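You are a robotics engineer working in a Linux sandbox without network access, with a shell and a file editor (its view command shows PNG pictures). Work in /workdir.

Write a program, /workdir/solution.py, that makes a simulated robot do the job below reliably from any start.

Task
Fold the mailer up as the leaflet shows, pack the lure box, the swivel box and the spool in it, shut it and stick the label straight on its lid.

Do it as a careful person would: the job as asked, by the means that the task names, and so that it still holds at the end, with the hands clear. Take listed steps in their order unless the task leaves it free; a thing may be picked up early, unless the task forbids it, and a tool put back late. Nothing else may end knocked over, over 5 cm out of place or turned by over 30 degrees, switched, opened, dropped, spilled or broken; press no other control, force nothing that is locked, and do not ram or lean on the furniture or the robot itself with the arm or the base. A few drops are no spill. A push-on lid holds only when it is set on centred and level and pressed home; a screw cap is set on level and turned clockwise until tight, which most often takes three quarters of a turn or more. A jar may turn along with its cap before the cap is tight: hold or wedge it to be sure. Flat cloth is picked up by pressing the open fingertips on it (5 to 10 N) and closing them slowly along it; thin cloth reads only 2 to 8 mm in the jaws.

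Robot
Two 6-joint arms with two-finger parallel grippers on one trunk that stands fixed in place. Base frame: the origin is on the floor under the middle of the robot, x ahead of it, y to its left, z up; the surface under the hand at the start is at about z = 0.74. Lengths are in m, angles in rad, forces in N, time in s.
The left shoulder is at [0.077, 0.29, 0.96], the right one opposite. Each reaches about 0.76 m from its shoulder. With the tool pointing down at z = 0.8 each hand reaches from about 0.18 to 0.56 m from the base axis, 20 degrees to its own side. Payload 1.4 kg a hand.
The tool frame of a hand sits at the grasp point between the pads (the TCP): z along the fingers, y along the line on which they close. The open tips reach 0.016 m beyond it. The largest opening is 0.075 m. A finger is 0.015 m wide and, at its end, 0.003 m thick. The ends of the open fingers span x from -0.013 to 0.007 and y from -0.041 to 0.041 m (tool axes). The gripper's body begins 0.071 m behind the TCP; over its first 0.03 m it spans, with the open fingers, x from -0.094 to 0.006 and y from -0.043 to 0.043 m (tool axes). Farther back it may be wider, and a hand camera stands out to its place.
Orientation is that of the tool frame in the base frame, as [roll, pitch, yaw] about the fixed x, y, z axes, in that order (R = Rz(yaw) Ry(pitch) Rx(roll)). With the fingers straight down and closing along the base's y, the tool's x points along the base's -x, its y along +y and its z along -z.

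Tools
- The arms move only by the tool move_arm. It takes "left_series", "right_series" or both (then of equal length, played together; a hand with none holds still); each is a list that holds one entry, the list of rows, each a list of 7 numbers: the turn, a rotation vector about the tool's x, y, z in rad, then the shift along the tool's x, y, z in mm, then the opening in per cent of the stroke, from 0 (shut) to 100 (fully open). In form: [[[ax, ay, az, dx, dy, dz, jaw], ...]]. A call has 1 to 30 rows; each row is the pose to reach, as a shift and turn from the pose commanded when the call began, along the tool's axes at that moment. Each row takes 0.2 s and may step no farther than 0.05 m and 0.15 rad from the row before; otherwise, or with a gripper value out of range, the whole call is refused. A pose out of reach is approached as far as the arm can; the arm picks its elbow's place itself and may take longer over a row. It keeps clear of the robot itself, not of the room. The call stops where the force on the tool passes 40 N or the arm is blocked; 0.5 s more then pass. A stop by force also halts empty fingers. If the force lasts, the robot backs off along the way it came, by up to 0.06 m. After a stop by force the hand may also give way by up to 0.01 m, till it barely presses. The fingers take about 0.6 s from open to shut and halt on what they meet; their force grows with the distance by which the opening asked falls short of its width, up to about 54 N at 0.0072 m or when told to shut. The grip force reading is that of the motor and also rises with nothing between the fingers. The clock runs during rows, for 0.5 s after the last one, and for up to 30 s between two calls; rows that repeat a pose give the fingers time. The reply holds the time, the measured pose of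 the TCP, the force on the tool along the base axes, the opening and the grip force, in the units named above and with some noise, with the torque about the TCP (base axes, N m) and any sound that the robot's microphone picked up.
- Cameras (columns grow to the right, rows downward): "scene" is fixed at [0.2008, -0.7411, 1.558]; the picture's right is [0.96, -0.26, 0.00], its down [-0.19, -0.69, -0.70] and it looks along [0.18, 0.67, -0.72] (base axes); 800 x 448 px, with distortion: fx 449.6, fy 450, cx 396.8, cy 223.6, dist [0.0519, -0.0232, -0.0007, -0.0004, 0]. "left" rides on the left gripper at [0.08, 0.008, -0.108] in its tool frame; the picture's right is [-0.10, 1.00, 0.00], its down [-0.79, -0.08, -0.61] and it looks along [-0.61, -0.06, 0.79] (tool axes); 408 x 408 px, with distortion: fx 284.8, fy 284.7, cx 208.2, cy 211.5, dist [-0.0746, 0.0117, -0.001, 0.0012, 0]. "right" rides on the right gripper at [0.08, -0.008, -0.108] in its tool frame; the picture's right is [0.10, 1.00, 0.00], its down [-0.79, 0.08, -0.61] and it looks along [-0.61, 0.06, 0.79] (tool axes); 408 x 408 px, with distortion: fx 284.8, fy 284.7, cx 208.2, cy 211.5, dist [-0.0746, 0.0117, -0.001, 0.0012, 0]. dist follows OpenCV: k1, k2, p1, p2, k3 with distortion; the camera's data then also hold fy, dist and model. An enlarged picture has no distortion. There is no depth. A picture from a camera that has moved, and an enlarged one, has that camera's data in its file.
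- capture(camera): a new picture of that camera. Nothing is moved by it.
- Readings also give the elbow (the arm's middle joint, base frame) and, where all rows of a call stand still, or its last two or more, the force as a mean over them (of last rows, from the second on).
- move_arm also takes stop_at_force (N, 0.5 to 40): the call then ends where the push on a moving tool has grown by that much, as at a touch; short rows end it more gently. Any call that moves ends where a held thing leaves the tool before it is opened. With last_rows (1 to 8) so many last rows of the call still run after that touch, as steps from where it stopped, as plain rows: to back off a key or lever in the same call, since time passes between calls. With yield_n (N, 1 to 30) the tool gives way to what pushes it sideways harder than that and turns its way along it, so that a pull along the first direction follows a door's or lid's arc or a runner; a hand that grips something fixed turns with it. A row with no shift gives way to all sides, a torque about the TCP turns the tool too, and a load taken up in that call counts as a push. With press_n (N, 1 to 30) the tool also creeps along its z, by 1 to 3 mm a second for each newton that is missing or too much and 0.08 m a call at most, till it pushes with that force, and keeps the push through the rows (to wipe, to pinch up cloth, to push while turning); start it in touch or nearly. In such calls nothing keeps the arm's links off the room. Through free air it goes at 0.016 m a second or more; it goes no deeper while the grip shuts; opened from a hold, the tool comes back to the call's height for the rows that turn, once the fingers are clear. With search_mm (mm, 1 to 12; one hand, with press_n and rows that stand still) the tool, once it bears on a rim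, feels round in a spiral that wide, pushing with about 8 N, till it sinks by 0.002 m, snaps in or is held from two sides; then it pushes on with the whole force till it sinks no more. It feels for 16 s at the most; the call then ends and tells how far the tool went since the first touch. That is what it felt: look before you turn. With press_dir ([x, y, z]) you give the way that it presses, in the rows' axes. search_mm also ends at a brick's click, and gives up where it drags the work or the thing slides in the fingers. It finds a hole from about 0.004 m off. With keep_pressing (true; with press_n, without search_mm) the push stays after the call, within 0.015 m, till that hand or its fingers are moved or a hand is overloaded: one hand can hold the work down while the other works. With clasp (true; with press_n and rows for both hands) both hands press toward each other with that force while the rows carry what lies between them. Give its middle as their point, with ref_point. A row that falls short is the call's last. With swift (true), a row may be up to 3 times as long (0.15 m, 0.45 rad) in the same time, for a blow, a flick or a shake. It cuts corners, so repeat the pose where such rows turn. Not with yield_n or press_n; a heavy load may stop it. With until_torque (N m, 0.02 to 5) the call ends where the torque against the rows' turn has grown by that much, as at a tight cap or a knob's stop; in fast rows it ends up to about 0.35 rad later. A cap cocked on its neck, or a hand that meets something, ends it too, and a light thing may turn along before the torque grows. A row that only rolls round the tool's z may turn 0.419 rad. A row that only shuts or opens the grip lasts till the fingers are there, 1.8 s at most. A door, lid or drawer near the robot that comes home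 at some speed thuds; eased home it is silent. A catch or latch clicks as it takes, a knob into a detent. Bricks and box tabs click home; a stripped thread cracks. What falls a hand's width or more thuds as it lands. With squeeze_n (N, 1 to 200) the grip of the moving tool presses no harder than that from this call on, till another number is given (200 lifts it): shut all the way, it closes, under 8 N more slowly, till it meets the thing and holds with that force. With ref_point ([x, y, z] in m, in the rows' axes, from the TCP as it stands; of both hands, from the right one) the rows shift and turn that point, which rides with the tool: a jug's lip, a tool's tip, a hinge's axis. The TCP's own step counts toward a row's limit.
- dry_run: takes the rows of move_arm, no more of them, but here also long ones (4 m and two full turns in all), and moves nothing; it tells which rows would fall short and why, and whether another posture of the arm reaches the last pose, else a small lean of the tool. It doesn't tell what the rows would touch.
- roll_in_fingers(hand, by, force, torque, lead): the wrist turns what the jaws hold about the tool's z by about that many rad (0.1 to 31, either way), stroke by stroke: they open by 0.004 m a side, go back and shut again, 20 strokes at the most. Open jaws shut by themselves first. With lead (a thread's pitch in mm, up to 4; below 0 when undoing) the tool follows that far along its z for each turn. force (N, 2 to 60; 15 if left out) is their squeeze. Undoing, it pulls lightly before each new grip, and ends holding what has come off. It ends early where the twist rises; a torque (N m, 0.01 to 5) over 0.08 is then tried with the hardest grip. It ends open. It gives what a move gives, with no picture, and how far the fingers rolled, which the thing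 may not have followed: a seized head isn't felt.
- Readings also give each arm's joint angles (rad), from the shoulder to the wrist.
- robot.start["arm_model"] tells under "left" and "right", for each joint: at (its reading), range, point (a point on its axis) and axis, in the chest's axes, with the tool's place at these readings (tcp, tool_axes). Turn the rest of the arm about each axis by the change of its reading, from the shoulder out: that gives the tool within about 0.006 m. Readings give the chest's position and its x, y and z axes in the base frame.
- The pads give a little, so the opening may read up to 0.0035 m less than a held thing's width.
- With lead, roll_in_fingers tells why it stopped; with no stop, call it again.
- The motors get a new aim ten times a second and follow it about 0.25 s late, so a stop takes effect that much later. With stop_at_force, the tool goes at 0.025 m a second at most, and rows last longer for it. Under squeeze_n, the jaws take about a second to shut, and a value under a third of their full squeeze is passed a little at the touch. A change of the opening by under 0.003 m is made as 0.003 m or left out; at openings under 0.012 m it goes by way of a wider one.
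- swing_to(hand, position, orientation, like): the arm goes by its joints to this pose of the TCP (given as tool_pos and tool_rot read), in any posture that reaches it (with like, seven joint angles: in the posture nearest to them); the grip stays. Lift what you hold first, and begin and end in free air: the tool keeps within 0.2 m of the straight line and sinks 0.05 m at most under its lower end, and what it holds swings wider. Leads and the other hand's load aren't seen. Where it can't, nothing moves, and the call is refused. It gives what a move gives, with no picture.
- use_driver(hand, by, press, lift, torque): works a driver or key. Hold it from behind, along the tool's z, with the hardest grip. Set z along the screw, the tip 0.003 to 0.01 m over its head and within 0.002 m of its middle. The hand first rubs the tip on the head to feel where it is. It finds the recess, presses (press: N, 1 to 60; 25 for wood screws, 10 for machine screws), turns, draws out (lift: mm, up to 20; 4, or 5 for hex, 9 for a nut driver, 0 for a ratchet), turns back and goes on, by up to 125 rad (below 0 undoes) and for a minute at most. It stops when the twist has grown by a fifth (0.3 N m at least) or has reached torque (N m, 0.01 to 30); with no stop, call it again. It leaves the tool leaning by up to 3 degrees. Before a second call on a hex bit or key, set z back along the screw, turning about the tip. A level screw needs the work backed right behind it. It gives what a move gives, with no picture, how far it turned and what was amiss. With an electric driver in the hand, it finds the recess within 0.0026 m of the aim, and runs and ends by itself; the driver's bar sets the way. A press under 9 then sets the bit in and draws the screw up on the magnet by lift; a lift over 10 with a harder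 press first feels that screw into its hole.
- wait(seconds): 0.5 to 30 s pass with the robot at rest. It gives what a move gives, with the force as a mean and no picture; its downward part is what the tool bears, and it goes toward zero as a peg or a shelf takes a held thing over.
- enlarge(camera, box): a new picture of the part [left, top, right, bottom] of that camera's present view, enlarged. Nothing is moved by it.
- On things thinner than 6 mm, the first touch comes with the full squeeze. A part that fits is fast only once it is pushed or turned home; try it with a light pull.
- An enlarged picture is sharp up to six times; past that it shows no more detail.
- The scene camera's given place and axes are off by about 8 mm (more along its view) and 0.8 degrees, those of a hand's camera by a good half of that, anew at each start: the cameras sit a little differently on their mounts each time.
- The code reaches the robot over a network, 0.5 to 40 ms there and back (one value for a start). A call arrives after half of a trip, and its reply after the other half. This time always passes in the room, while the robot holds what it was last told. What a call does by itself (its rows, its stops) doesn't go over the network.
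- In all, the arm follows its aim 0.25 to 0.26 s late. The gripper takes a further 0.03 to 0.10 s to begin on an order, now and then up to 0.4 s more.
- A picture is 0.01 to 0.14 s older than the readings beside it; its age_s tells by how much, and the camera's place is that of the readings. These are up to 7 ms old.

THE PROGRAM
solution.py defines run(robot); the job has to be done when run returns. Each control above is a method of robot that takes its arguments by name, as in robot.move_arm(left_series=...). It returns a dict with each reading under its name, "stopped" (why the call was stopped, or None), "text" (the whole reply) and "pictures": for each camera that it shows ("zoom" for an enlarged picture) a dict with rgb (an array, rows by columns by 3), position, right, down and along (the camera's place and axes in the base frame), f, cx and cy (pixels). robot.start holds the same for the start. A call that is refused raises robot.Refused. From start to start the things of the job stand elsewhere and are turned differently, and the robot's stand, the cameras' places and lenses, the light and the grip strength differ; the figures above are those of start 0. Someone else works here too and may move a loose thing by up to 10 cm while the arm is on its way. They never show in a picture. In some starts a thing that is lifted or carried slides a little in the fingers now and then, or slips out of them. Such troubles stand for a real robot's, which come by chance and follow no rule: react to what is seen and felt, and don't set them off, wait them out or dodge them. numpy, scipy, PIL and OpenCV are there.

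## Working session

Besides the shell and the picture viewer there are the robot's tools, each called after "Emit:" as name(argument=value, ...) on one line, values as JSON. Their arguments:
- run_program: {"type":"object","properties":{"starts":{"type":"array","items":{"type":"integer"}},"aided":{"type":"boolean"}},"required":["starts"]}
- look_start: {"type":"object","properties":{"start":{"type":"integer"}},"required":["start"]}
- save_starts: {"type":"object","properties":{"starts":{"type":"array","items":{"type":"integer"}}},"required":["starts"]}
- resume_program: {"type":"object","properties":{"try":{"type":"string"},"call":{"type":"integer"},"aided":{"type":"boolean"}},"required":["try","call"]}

Start 0 reads:
time: 0.0
left_tool_pos: [0.3052, 0.1352, 0.9888]
left_tool_rot: [-3.131, 0.0, 3.136]
left_contact_force: [0.0, 0.2, -0.6]
left_wrist_torque: [0.01, 0.0, 0.02]
left_grip_width: 0.075
left_grip_force: 0.2
left_joint angles: [0.513, 0.229, 0.0, 1.534, 1.374, 1.562, 0.508]
left_elbow: [0.1301, 0.2609, 1.2171]
right_tool_pos: [0.2641, -0.075, 0.9939]
right_tool_rot: [-3.141, 0.014, -3.133]
right_contact_force: [-0.9, -0.1, -0.5]
right_wrist_torque: [0.0, -0.01, -0.01]
right_grip_width: 0.075
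right_grip_force: 0.1
right_joint angles: [0.742, 0.236, 0.0, 1.504, 1.393, 1.58, 0.733]
right_elbow: [0.1201, -0.2449, 1.2169]
chest position: [-0.0, 0.0, 0.9601]
chest axes: [[1.0, -0.0004, 0.0], [0.0004, 1.0, 0.0], [0.0, 0.0, 1.0]]
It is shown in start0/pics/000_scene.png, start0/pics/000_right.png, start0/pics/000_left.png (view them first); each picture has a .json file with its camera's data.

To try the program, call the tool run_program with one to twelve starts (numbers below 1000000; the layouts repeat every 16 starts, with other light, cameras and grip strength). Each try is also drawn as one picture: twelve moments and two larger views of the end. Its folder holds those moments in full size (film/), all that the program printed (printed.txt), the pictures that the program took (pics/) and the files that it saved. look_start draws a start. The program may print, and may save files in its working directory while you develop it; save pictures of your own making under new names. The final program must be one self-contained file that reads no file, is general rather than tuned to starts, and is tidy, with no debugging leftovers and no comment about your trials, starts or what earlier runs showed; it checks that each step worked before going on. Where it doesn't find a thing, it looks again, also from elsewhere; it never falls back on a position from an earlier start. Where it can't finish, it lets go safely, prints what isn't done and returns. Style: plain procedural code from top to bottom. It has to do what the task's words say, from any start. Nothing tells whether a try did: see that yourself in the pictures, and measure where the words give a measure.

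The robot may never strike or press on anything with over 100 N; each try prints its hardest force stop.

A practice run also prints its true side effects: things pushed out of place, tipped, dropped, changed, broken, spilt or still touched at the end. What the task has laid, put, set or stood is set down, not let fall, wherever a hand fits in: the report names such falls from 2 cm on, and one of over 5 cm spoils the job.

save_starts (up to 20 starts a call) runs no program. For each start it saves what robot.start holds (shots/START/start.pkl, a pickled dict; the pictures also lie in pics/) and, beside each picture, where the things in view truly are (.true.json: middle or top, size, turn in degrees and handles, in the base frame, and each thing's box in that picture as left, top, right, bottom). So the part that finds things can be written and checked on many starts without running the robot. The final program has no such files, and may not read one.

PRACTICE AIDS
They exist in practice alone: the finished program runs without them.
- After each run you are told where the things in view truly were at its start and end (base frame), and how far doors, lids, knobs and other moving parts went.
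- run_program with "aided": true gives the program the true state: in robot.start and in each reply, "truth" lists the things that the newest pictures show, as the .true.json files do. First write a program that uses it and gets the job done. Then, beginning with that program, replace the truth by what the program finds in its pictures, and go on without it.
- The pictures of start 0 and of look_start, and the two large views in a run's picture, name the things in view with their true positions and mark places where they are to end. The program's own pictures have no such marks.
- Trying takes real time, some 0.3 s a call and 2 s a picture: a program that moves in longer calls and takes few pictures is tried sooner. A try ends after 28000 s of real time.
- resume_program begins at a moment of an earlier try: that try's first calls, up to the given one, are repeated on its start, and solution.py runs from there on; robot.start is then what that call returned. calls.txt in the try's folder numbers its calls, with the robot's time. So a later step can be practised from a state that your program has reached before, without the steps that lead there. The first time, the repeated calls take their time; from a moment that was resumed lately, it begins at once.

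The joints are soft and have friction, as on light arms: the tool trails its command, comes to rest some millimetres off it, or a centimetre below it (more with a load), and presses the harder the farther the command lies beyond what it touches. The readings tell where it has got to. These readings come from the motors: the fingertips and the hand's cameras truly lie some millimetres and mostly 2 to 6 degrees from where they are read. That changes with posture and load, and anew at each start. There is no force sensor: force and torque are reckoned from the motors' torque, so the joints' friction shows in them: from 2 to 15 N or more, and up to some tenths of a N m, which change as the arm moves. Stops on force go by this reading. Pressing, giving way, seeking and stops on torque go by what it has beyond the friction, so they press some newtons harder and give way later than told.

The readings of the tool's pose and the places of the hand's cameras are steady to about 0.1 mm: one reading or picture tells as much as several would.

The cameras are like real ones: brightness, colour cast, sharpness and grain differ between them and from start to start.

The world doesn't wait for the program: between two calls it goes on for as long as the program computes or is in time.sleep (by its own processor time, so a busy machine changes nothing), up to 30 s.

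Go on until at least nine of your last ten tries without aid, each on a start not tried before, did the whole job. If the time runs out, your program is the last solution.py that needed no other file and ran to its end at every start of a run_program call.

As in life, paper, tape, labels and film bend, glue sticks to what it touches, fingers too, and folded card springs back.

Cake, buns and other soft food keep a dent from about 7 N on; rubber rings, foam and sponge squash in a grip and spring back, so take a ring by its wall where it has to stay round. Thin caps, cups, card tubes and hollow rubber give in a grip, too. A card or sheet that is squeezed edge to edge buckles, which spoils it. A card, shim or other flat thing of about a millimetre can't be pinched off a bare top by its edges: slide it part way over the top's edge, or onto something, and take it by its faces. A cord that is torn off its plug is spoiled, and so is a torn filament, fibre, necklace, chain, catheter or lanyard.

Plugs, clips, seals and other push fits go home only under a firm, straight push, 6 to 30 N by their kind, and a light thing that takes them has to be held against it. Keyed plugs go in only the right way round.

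```bash
cd /workdir; ls -laR . | head -50; cat start0/pics/*.json; nproc; free -g
```

```text
.:
total 16
drwxr-xr-x  4 agent agent 4096 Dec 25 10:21 .
drwxr-xr-x 22 root  root  4096 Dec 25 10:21 ..
drwxr-xr-x  2 agent agent 4096 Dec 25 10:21 pics
drwxr-xr-x  3 agent agent 4096 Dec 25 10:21 start0

./pics:
total 8
drwxr-xr-x 2 agent agent 4096 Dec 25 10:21 .
drwxr-xr-x 4 agent agent 4096 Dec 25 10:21 ..

./start0:
total 12
drwxr-xr-x 3 agent agent 4096 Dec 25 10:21 .
drwxr-xr-x 4 agent agent 4096 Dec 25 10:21 ..
drwxr-xr-x 2 agent agent 4096 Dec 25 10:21 pics

./start0/pics:
total 932
drwxr-xr-x 2 agent agent   4096 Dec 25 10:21 .
drwxr-xr-x 3 agent agent   4096 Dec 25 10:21 ..
-rw-r--r-- 1 agent agent    277 Jan  1  1970 000_left.json
-rw-r--r-- 1 agent agent 203595 Jan  1  1970 000_left.png
-rw-r--r-- 1 agent agent    277 Jan  1  1970 000_right.json
-rw-r--r-- 1 agent agent 247569 Jan  1  1970 000_right.png
-rw-r--r-- 1 agent agent    278 Jan  1  1970 000_scene.json
-rw-r--r-- 1 agent agent 476503 Jan  1  1970 000_scene.png
{"position": [0.2241, 0.1447, 1.0961], "right": [0.1021, 0.9947, -0.0105], "down": [0.7872, -0.0743, 0.6122], "along": [0.6082, -0.0707, -0.7907], "f": 284.8, "cx": 208.2, "cy": 211.5, "fy": 284.7, "dist": [-0.0746, 0.0117, -0.001, 0.0012, 0], "model": "radial", "age_s": 0.04}{"position": [0.1821, -0.0829, 1.1001], "right": [-0.1066, 0.9943, -0.0023], "down": [0.778, 0.0848, 0.6225], "along": [0.6192, 0.0645, -0.7826], "f": 284.8, "cx": 208.2, "cy": 211.5, "fy": 284.7, "dist": [-0.0746, 0.0117, -0.001, 0.0012, 0], "model": "radial", "age_s": 0.022}{"position": [0.2008, -0.7411, 1.558], "right": [0.9646, -0.2639, 0.0], "down": [-0.1895, -0.6926, -0.6959], "along": [0.1837, 0.6713, -0.7181], "f": 449.6, "cx": 396.8, "cy": 223.6, "fy": 450.0, "dist":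 [0.0519, -0.0232, -0.0007, -0.0004, 0], "model": "radial", "age_s": 0.095}2
               total        used        free      shared  buff/cache   available
Mem:               3           0           3           0           0           3
Swap:              0           0           0
```

View /workdir/start0/pics/000_scene.png

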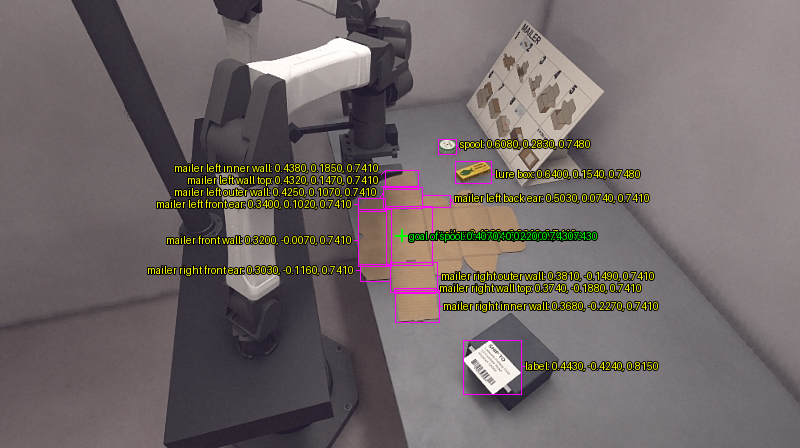

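View /workdir/start0/pics/000_left.png

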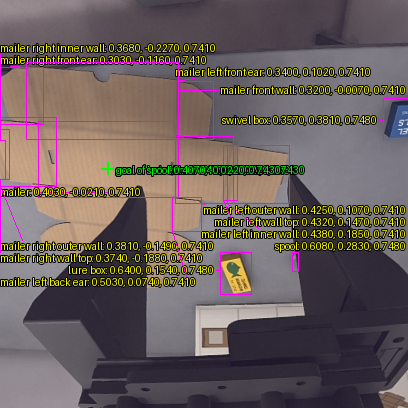

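View /workdir/start0/pics/000_right.png

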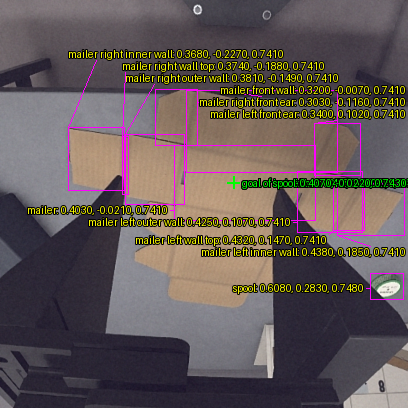

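Emit:
save_starts(starts=[0,1,2,3,4,5,6,7,8,9,10,11,12,13,14,15])

```text
shots/0: start.pkl, pics/000_scene.true.json, pics/000_right.true.json, pics/000_left.true.json
shots/1: start.pkl, pics/000_scene.true.json, pics/000_right.true.json, pics/000_left.true.json
shots/2: start.pkl, pics/000_scene.true.json, pics/000_right.true.json, pics/000_left.true.json
shots/3: start.pkl, pics/000_scene.true.json, pics/000_right.true.json, pics/000_left.true.json
shots/4: start.pkl, pics/000_scene.true.json, pics/000_right.true.json, pics/000_left.true.json
shots/5: start.pkl, pics/000_scene.true.json, pics/000_right.true.json, pics/000_left.true.json
shots/6: start.pkl, pics/000_scene.true.json, pics/000_right.true.json, pics/000_left.true.json
shots/7: start.pkl, pics/000_scene.true.json, pics/000_right.true.json, pics/000_left.true.json
shots/8: start.pkl, pics/000_scene.true.json, pics/000_right.true.json, pics/000_left.true.json
shots/9: start.pkl, pics/000_scene.true.json, pics/000_right.true.json, pics/000_left.true.json
shots/10: start.pkl, pics/000_scene.true.json, pics/000_right.true.json, pics/000_left.true.json
shots/11: start.pkl, pics/000_scene.true.json, pics/000_right.true.json, pics/000_left.true.json
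shots/12: start.pkl, pics/000_scene.true.json, pics/000_right.true.json, pics/000_left.true.json
shots/13: start.pkl, pics/000_scene.true.json, pics/000_right.true.json, pics/000_left.true.json
shots/14: start.pkl, pics/000_scene.true.json, pics/000_right.true.json, pics/000_left.true.json
shots/15: start.pkl, pics/000_scene.true.json, pics/000_right.true.json, pics/000_left.true.json
```

```bash
cd /workdir; ls -R shots | head -40; python3 -c "
import cv2, numpy, scipy, sys; print(cv2.__version__, numpy.__version__, scipy.__version__, sys.version)"; pip list 2>/dev/null
```

```text
shots:
0
1
10
11
12
13
14
15
2
3
4
5
6
7
8
9

shots/0:
pics
start.pkl

shots/0/pics:
000_left.json
000_left.png
000_left.true.json
000_right.json
000_right.png
000_right.true.json
000_scene.json
000_scene.png
000_scene.true.json

shots/1:
pics
start.pkl

shots/1/pics:
000_left.json
000_left.png
4.12.0 2.3.5 1.16.1 3.13.15 (main, Aug  5 2026, 12:25:43) [GCC 15.3.0]
```

```bash
cd /workdir; cat shots/0/pics/*.true.json; python3 -c "
import pickle
d=pickle.load(open('shots/0/start.pkl','rb'))
for k,v in d.items():
    if k=='pictures':
        for c,p in v.items(): print(c,{a:(b if a!='rgb' else b.shape) for a,b in p.items()})
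    else: print(k,':',v)
"
```

```text
{"time_s": 0.0, "things": [{"name": "mailer", "centre": [0.403, -0.021, 0.741], "size": [0.186, 0.095, 0.003], "yaw": -100.0, "tilt": 0, "foot_top_z": [0.74, 0.743], "box": [38, 121, 178, 197]}, {"name": "lure box", "centre": [0.64, 0.154, 0.748], "size": [0.095, 0.036, 0.017], "yaw": 14.0, "tilt": 0, "foot_top_z": [0.74, 0.757], "box": [220, 252, 251, 294]}, {"name": "mailer inside", "top": [0.407, -0.022, 0.743], "size": [0.142, 0.068], "yaw": -100.0}, {"name": "swivel box", "centre": [0.357, 0.381, 0.748], "size": [0.06, 0.042, 0.016], "yaw": -87.0, "tilt": 0, "foot_top_z": [0.74, 0.756], "box": [383, 98, 428, 139]}, {"name": "spool", "centre": [0.608, 0.283, 0.748], "size": [0.054, 0.054, 0.017], "yaw": -90.0, "tilt": 0, "foot_top_z": [0.74, 0.757], "box": [292, 252, 298, 271]}, {"name": "label", "centre": [0.443, -0.424, 0.815], "size": [0.076, 0.066, 0.0], "yaw": -69.0, "tilt": 0, "foot_top_z": [0.815, 0.816]}, {"name": "mailer left front ear", "centre": [0.34, 0.102, 0.741], "handles": [[0.346, 0.116, 0.741]], "moves": "turns", "axis": [0.99, -0.17, 0.0], "pivot": [0.335, 0.082, 0.741], "now": -0.0, "shut_open": [90.0, 0.0], "box": [175, 81, 213, 139]}, {"name": "mailer right front ear", "centre": [0.303, -0.116, 0.741], "handles": [[0.304, -0.131, 0.741]], "moves": "turns", "axis": [-0.99, 0.17, 0.0], "pivot": [0.304, -0.095, 0.741], "now": -0.0, "shut_open": [90.0, 0.0], "box": [-4, 67, 43, 124]}, {"name": "mailer front wall", "centre": [0.32, -0.007, 0.741], "moves": "turns", "axis": [0.17, 0.99, 0.0], "pivot": [0.356, -0.013, 0.741], "now": -0.0, "shut_open": [90.0, 0.0], "box": [26, 62, 178, 139]}, {"name": "mailer left outer wall", "centre": [0.425, 0.107, 0.741], "moves": "turns", "axis": [0.99, -0.17, 0.0], "pivot":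 [0.419, 0.071, 0.741], "now": -0.0, "shut_open": [90.0, 0.0], "box": [175, 136, 233, 203]}, {"name": "mailer left wall top", "centre": [0.432, 0.147, 0.741], "moves": "turns", "axis": [0.99, -0.17, 0.0], "pivot": [0.431, 0.143, 0.741], "now": 0.0, "shut_open": [90.0, 0.0], "box": [223, 145, 237, 200]}, {"name": "mailer left inner wall", "centre": [0.438, 0.185, 0.741], "handles": [[0.443, 0.213, 0.741]], "moves": "turns", "axis": [0.99, -0.17, 0.0], "pivot": [0.432, 0.15, 0.741], "now": 0.0, "shut_open": [90.0, 0.0], "box": [227, 145, 289, 203]}, {"name": "mailer right outer wall", "centre": [0.381, -0.149, 0.741], "moves": "turns", "axis": [-0.99, 0.17, 0.0], "pivot": [0.387, -0.113, 0.741], "now": -0.0, "shut_open": [90.0, 0.0], "box": [-11, 117, 56, 186]}, {"name": "mailer right wall top", "centre": [0.374, -0.188, 0.741], "moves": "turns", "axis": [-0.99, 0.17, 0.0], "pivot": [0.375, -0.185, 0.741], "now": 0.0, "shut_open": [90.0, 0.0], "box": [-11, 129, 9, 179]}, {"name": "mailer right inner wall", "centre": [0.368, -0.227, 0.741], "handles": [[0.363, -0.255, 0.741]], "moves": "turns", "axis": [-0.99, 0.17, 0.0], "pivot": [0.374, -0.191, 0.741], "now": 0.0, "shut_open": [90.0, 0.0], "box": [-11, 140, 5, 179]}, {"name": "mailer left back ear", "centre": [0.503, 0.074, 0.741], "handles": [[0.502, 0.089, 0.741]], "moves": "turns", "axis": [0.99, -0.17, 0.0], "pivot": [0.502, 0.053, 0.741], "now": 0.0, "shut_open": [90.0, 0.0], "box": [172, 197, 201, 231]}]}{"time_s": 0.0, "things": [{"name": "mailer", "centre": [0.403, -0.021, 0.741], "size": [0.186, 0.095, 0.003], "yaw": -100.0, "tilt": 0, "foot_top_z": [0.74, 0.743], "box": [174, 145, 315, 220]}, {"name": "lure box", "centre": [0.64, 0.154, 0.748], "size": [0.095, 0.036, 0.017], "yaw": 14.0, "tilt": 0, "foot_top_z":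 [0.74, 0.757]}, {"name": "mailer inside", "top": [0.407, -0.022, 0.743], "size": [0.142, 0.068], "yaw": -100.0}, {"name": "swivel box", "centre": [0.357, 0.381, 0.748], "size": [0.06, 0.042, 0.016], "yaw": -87.0, "tilt": 0, "foot_top_z": [0.74, 0.756]}, {"name": "spool", "centre": [0.608, 0.283, 0.748], "size": [0.054, 0.054, 0.017], "yaw": -90.0, "tilt": 0, "foot_top_z": [0.74, 0.757], "box": [370, 273, 403, 299]}, {"name": "label", "centre": [0.443, -0.424, 0.815], "size": [0.076, 0.066, 0.0], "yaw": -69.0, "tilt": 0, "foot_top_z": [0.815, 0.816]}, {"name": "mailer left front ear", "centre": [0.34, 0.102, 0.741], "handles": [[0.346, 0.116, 0.741]], "moves": "turns", "axis": [0.99, -0.17, 0.0], "pivot": [0.335, 0.082, 0.741], "now": -0.0, "shut_open": [90.0, 0.0], "box": [314, 123, 360, 175]}, {"name": "mailer right front ear", "centre": [0.303, -0.116, 0.741], "handles": [[0.304, -0.131, 0.741]], "moves": "turns", "axis": [-0.99, 0.17, 0.0], "pivot": [0.304, -0.095, 0.741], "now": -0.0, "shut_open": [90.0, 0.0], "box": [155, 89, 197, 145]}, {"name": "mailer front wall", "centre": [0.32, -0.007, 0.741], "moves": "turns", "axis": [0.17, 0.99, 0.0], "pivot": [0.356, -0.013, 0.741], "now": -0.0, "shut_open": [90.0, 0.0], "box": [186, 90, 337, 172]}, {"name": "mailer left outer wall", "centre": [0.425, 0.107, 0.741], "moves": "turns", "axis": [0.99, -0.17, 0.0], "pivot": [0.419, 0.071, 0.741], "now": -0.0, "shut_open": [90.0, 0.0], "box": [297, 171, 362, 232]}, {"name": "mailer left wall top", "centre": [0.432, 0.147, 0.741], "moves": "turns", "axis": [0.99, -0.17, 0.0], "pivot": [0.431, 0.143, 0.741], "now": 0.0, "shut_open": [90.0, 0.0], "box": [333, 182, 364, 230]}, {"name": "mailer left inner wall", "centre": [0.438, 0.185, 0.741], "handles": [[0.443, 0.213, 0.741]], "moves":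 "turns", "axis": [0.99, -0.17, 0.0], "pivot": [0.432, 0.15, 0.741], "now": 0.0, "shut_open": [90.0, 0.0], "box": [337, 183, 404, 235]}, {"name": "mailer right outer wall", "centre": [0.381, -0.149, 0.741], "moves": "turns", "axis": [-0.99, 0.17, 0.0], "pivot": [0.387, -0.113, 0.741], "now": -0.0, "shut_open": [90.0, 0.0], "box": [125, 134, 184, 204]}, {"name": "mailer right wall top", "centre": [0.374, -0.188, 0.741], "moves": "turns", "axis": [-0.99, 0.17, 0.0], "pivot": [0.375, -0.185, 0.741], "now": 0.0, "shut_open": [90.0, 0.0], "box": [122, 136, 128, 194]}, {"name": "mailer right inner wall", "centre": [0.368, -0.227, 0.741], "handles": [[0.363, -0.255, 0.741]], "moves": "turns", "axis": [-0.99, 0.17, 0.0], "pivot": [0.374, -0.191, 0.741], "now": 0.0, "shut_open": [90.0, 0.0], "box": [68, 127, 124, 190]}, {"name": "mailer left back ear", "centre": [0.503, 0.074, 0.741], "handles": [[0.502, 0.089, 0.741]], "moves": "turns", "axis": [0.99, -0.17, 0.0], "pivot": [0.502, 0.053, 0.741], "now": 0.0, "shut_open": [90.0, 0.0]}]}{"time_s": 0.0, "things": [{"name": "mailer", "centre": [0.403, -0.021, 0.741], "size": [0.186, 0.095, 0.003], "yaw": -100.0, "tilt": 0, "foot_top_z": [0.74, 0.743], "box": [386, 206, 432, 265]}, {"name": "lure box", "centre": [0.64, 0.154, 0.748], "size": [0.095, 0.036, 0.017], "yaw": 14.0, "tilt": 0, "foot_top_z": [0.74, 0.757], "box": [455, 161, 491, 183]}, {"name": "mailer inside", "top": [0.407, -0.022, 0.743], "size": [0.142, 0.068], "yaw": -100.0}, {"name": "swivel box", "centre": [0.357, 0.381, 0.748], "size": [0.06, 0.042, 0.016], "yaw": -87.0, "tilt": 0, "foot_top_z": [0.74, 0.756]}, {"name": "spool", "centre": [0.608, 0.283, 0.748], "size": [0.054, 0.054, 0.017], "yaw": -90.0, "tilt": 0, "foot_top_z": [0.74, 0.757], "box": [438, 139, 456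, 154]}, {"name": "label", "centre": [0.443, -0.424, 0.815], "size": [0.076, 0.066, 0.0], "yaw": -69.0, "tilt": 0, "foot_top_z": [0.815, 0.816], "box": [463, 340, 521, 394]}, {"name": "mailer left front ear", "centre": [0.34, 0.102, 0.741], "handles": [[0.346, 0.116, 0.741]], "moves": "turns", "axis": [0.99, -0.17, 0.0], "pivot": [0.335, 0.082, 0.741], "now": -0.0, "shut_open": [90.0, 0.0], "box": [358, 198, 385, 211]}, {"name": "mailer right front ear", "centre": [0.303, -0.116, 0.741], "handles": [[0.304, -0.131, 0.741]], "moves": "turns", "axis": [-0.99, 0.17, 0.0], "pivot": [0.304, -0.095, 0.741], "now": -0.0, "shut_open": [90.0, 0.0], "box": [360, 264, 390, 281]}, {"name": "mailer front wall", "centre": [0.32, -0.007, 0.741], "moves": "turns", "axis": [0.17, 0.99, 0.0], "pivot": [0.356, -0.013, 0.741], "now": -0.0, "shut_open": [90.0, 0.0], "box": [358, 209, 391, 266]}, {"name": "mailer left outer wall", "centre": [0.425, 0.107, 0.741], "moves": "turns", "axis": [0.99, -0.17, 0.0], "pivot": [0.419, 0.071, 0.741], "now": -0.0, "shut_open": [90.0, 0.0], "box": [383, 187, 422, 208]}, {"name": "mailer left wall top", "centre": [0.432, 0.147, 0.741], "moves": "turns", "axis": [0.99, -0.17, 0.0], "pivot": [0.431, 0.143, 0.741], "now": 0.0, "shut_open": [90.0, 0.0], "box": [385, 186, 418, 189]}, {"name": "mailer left inner wall", "centre": [0.438, 0.185, 0.741], "handles": [[0.443, 0.213, 0.741]], "moves": "turns", "axis": [0.99, -0.17, 0.0], "pivot": [0.432, 0.15, 0.741], "now": 0.0, "shut_open": [90.0, 0.0], "box": [385, 170, 418, 187]}, {"name": "mailer right outer wall", "centre": [0.381, -0.149, 0.741], "moves": "turns", "axis": [-0.99, 0.17, 0.0], "pivot": [0.387, -0.113, 0.741], "now": -0.0, "shut_open": [90.0, 0.0], "box": [390, 262, 437, 292]}, {"name": "mailer right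 wall top", "centre": [0.374, -0.188, 0.741], "moves": "turns", "axis": [-0.99, 0.17, 0.0], "pivot": [0.375, -0.185, 0.741], "now": 0.0, "shut_open": [90.0, 0.0], "box": [394, 288, 435, 293]}, {"name": "mailer right inner wall", "centre": [0.368, -0.227, 0.741], "handles": [[0.363, -0.255, 0.741]], "moves": "turns", "axis": [-0.99, 0.17, 0.0], "pivot": [0.374, -0.191, 0.741], "now": 0.0, "shut_open": [90.0, 0.0], "box": [395, 290, 439, 322]}, {"name": "mailer left back ear", "centre": [0.503, 0.074, 0.741], "handles": [[0.502, 0.089, 0.741]], "moves": "turns", "axis": [0.99, -0.17, 0.0], "pivot": [0.502, 0.053, 0.741], "now": 0.0, "shut_open": [90.0, 0.0], "box": [422, 195, 450, 207]}]}stopped : None
text : time: 0.0
left_tool_pos: [0.3052, 0.1352, 0.9888]
left_tool_rot: [-3.131, 0.0, 3.136]
left_contact_force: [0.0, 0.2, -0.6]
left_wrist_torque: [0.01, 0.0, 0.02]
left_grip_width: 0.075
left_grip_force: 0.2
left_joint angles: [0.513, 0.229, 0.0, 1.534, 1.374, 1.562, 0.508]
left_elbow: [0.1301, 0.2609, 1.2171]
right_tool_pos: [0.2641, -0.075, 0.9939]
right_tool_rot: [-3.141, 0.014, -3.133]
right_contact_force: [-0.9, -0.1, -0.5]
right_wrist_torque: [0.0, -0.01, -0.01]
right_grip_width: 0.075
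right_grip_force: 0.1
right_joint angles: [0.742, 0.236, 0.0, 1.504, 1.393, 1.58, 0.733]
right_elbow: [0.1201, -0.2449, 1.2169]
chest position: [-0.0, 0.0, 0.9601]
chest axes: [[1.0, -0.0004, 0.0], [0.0004, 1.0, 0.0], [0.0, 0.0, 1.0]]
time : 0.0
left_tool_pos : [0.3052, 0.1352, 0.9888]
left_tool_rot : [-3.131, 0.0, 3.136]
left_contact_force : [0.0, 0.2, -0.6]
left_wrist_torque : [0.01, 0.0, 0.02]
left_grip_width : 0.075
left_grip_force : 0.2
left_joint angles : [0.513, 0.229, 0.0, 1.534, 1.374, 1.562, 0.508]
left_elbow : [0.1301, 0.2609, 1.2171]
right_tool_pos : [0.2641, -0.075, 0.9939]
right_tool_rot : [-3.141, 0.014, -3.133]
right_contact_force : [-0.9, -0.1, -0.5]
right_wrist_torque : [0.0, -0.01, -0.01]
right_grip_width : 0.075
right_grip_force : 0.1
right_joint angles : [0.742, 0.236, 0.0, 1.504, 1.393, 1.58, 0.733]
right_elbow : [0.1201, -0.2449, 1.2169]
chest position : [-0.0, 0.0, 0.9601]
chest axes : [[1.0, -0.0004, 0.0], [0.0004, 1.0, 0.0], [0.0, 0.0, 1.0]]
scene {'position': array([ 0.2008, -0.7411,  1.558 ]), 'right': array([ 0.9646, -0.2639,  0.    ]), 'down': array([-0.1895, -0.6926, -0.6959]), 'along': array([ 0.1837,  0.6713, -0.7181]), 'f': 449.6, 'cx': 396.8, 'cy': 223.6, 'fy': 450.0, 'dist': array([ 0.0519, -0.0232, -0.0007, -0.0004,  0.    ]), 'model': 'radial', 'age_s': 0.095, 'rgb': (448, 800, 3)}
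right {'position': array([ 0.1821, -0.0829,  1.1001]), 'right': array([-0.1066,  0.9943, -0.0023]), 'down': array([0.778 , 0.0848, 0.6225]), 'along': array([ 0.6192,  0.0645, -0.7826]), 'f': 284.8, 'cx': 208.2, 'cy': 211.5, 'fy': 284.7, 'dist': array([-0.0746,  0.0117, -0.001 ,  0.0012,  0.    ]), 'model': 'radial', 'age_s': 0.022, 'rgb': (408, 408, 3)}
left {'position': array([0.2241, 0.1447, 1.0961]), 'right': array([ 0.1021,  0.9947, -0.0105]), 'down': array([ 0.7872, -0.0743,  0.6122]), 'along': array([ 0.6082, -0.0707, -0.7907]), 'f': 284.8, 'cx': 208.2, 'cy': 211.5, 'fy': 284.7, 'dist': array([-0.0746,  0.0117, -0.001 ,  0.0012,  0.    ]), 'model': 'radial', 'age_s': 0.04, 'rgb': (408, 408, 3)}
arm_model : {'left': {'at': [0.51365, 0.22899, 0.0, 1.53467, 1.37392, 1.56172, 0.50859], 'range': [[-2.58309, 3.01942], [-1.53589, 2.05949], [0.0, 0.0], [0.03491, 3.05433], [-1.53589, 1.53589], [0.03491, 3.10669], [-2.05949, 2.05949]], 'point': [[0.06, 0.3, -0.0409], [0.0774, 0.2902, 0.0], [0.0774, 0.2902, 0.0], [0.1296, 0.2607, 0.2571], [0.349, 0.1369, 0.269], [0.3837, 0.1174, 0.1952], [0.3493, 0.1364, 0.1597]], 'axis': [[0.0, 0.0, -1.0], [0.4914, 0.8709, 0.0], [0.0, 0.0, 0.0], [0.4914, 0.8709, 0.0], [0.4914, 0.8709, 0.0], [0.8709, -0.4914, 0.0041], [0.0009, 0.0099, 1.0]], 'slides': [False, False, False, False, False, False, False], 'tcp': [0.3052, 0.1353, 0.0288], 'tool_axes': [[-1.0, 0.0051, 0.0008], [0.0051, 0.9999, -0.0099], [-0.0009, -0.0099, -1.0]]}, 'right': {'at': [0.74194, 0.2351, 0.0, 1.50395, 1.39295, 1.58005, 0.73304], 'range': [[-2.58309, 3.01942], [-1.53589, 2.05949], [0.0, 0.0], [0.03491, 3.05433], [-1.53589, 1.53589], [0.03491, 3.10669], [-2.05949, 2.05949]], 'point': [[0.06, -0.3, -0.0409], [0.0747, -0.2865, 0.0], [0.0747, -0.2865, 0.0], [0.1201, -0.2449, 0.2567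], [0.3055, -0.0749, 0.2749], [0.3352, -0.0478, 0.2013], [0.3065, -0.0745, 0.1656]], 'axis': [[0.0, 0.0, 1.0], [-0.6757, 0.7372, 0.0], [0.0, 0.0, 0.0], [-0.6757, 0.7372, 0.0], [-0.6757, 0.7372, 0.0], [-0.7371, -0.6757, -0.0096], [0.0134, -0.0004, -0.9999]], 'slides': [False, False, False, False, False, False, False], 'tcp': [0.2643, -0.0749, 0.034], 'tool_axes': [[-0.9999, -0.0088, -0.0134], [-0.0088, 1.0, -0.0005], [0.0134, -0.0004, -0.9999]]}}
```

```bash
cd /workdir; mkdir -p v; python3 -c "
import cv2, numpy as np
for g in range(2):
    ims=[cv2.imread(f'shots/{i}/pics/000_scene.png') for i in range(g*8,g*8+8)]
    rows=[np.hstack(ims[i:i+2]) for i in range(0,8,2)]
    cv2.imwrite(f'v/scenes{g}.png',np.vstack(rows))
"
```

```text
(no output)
```

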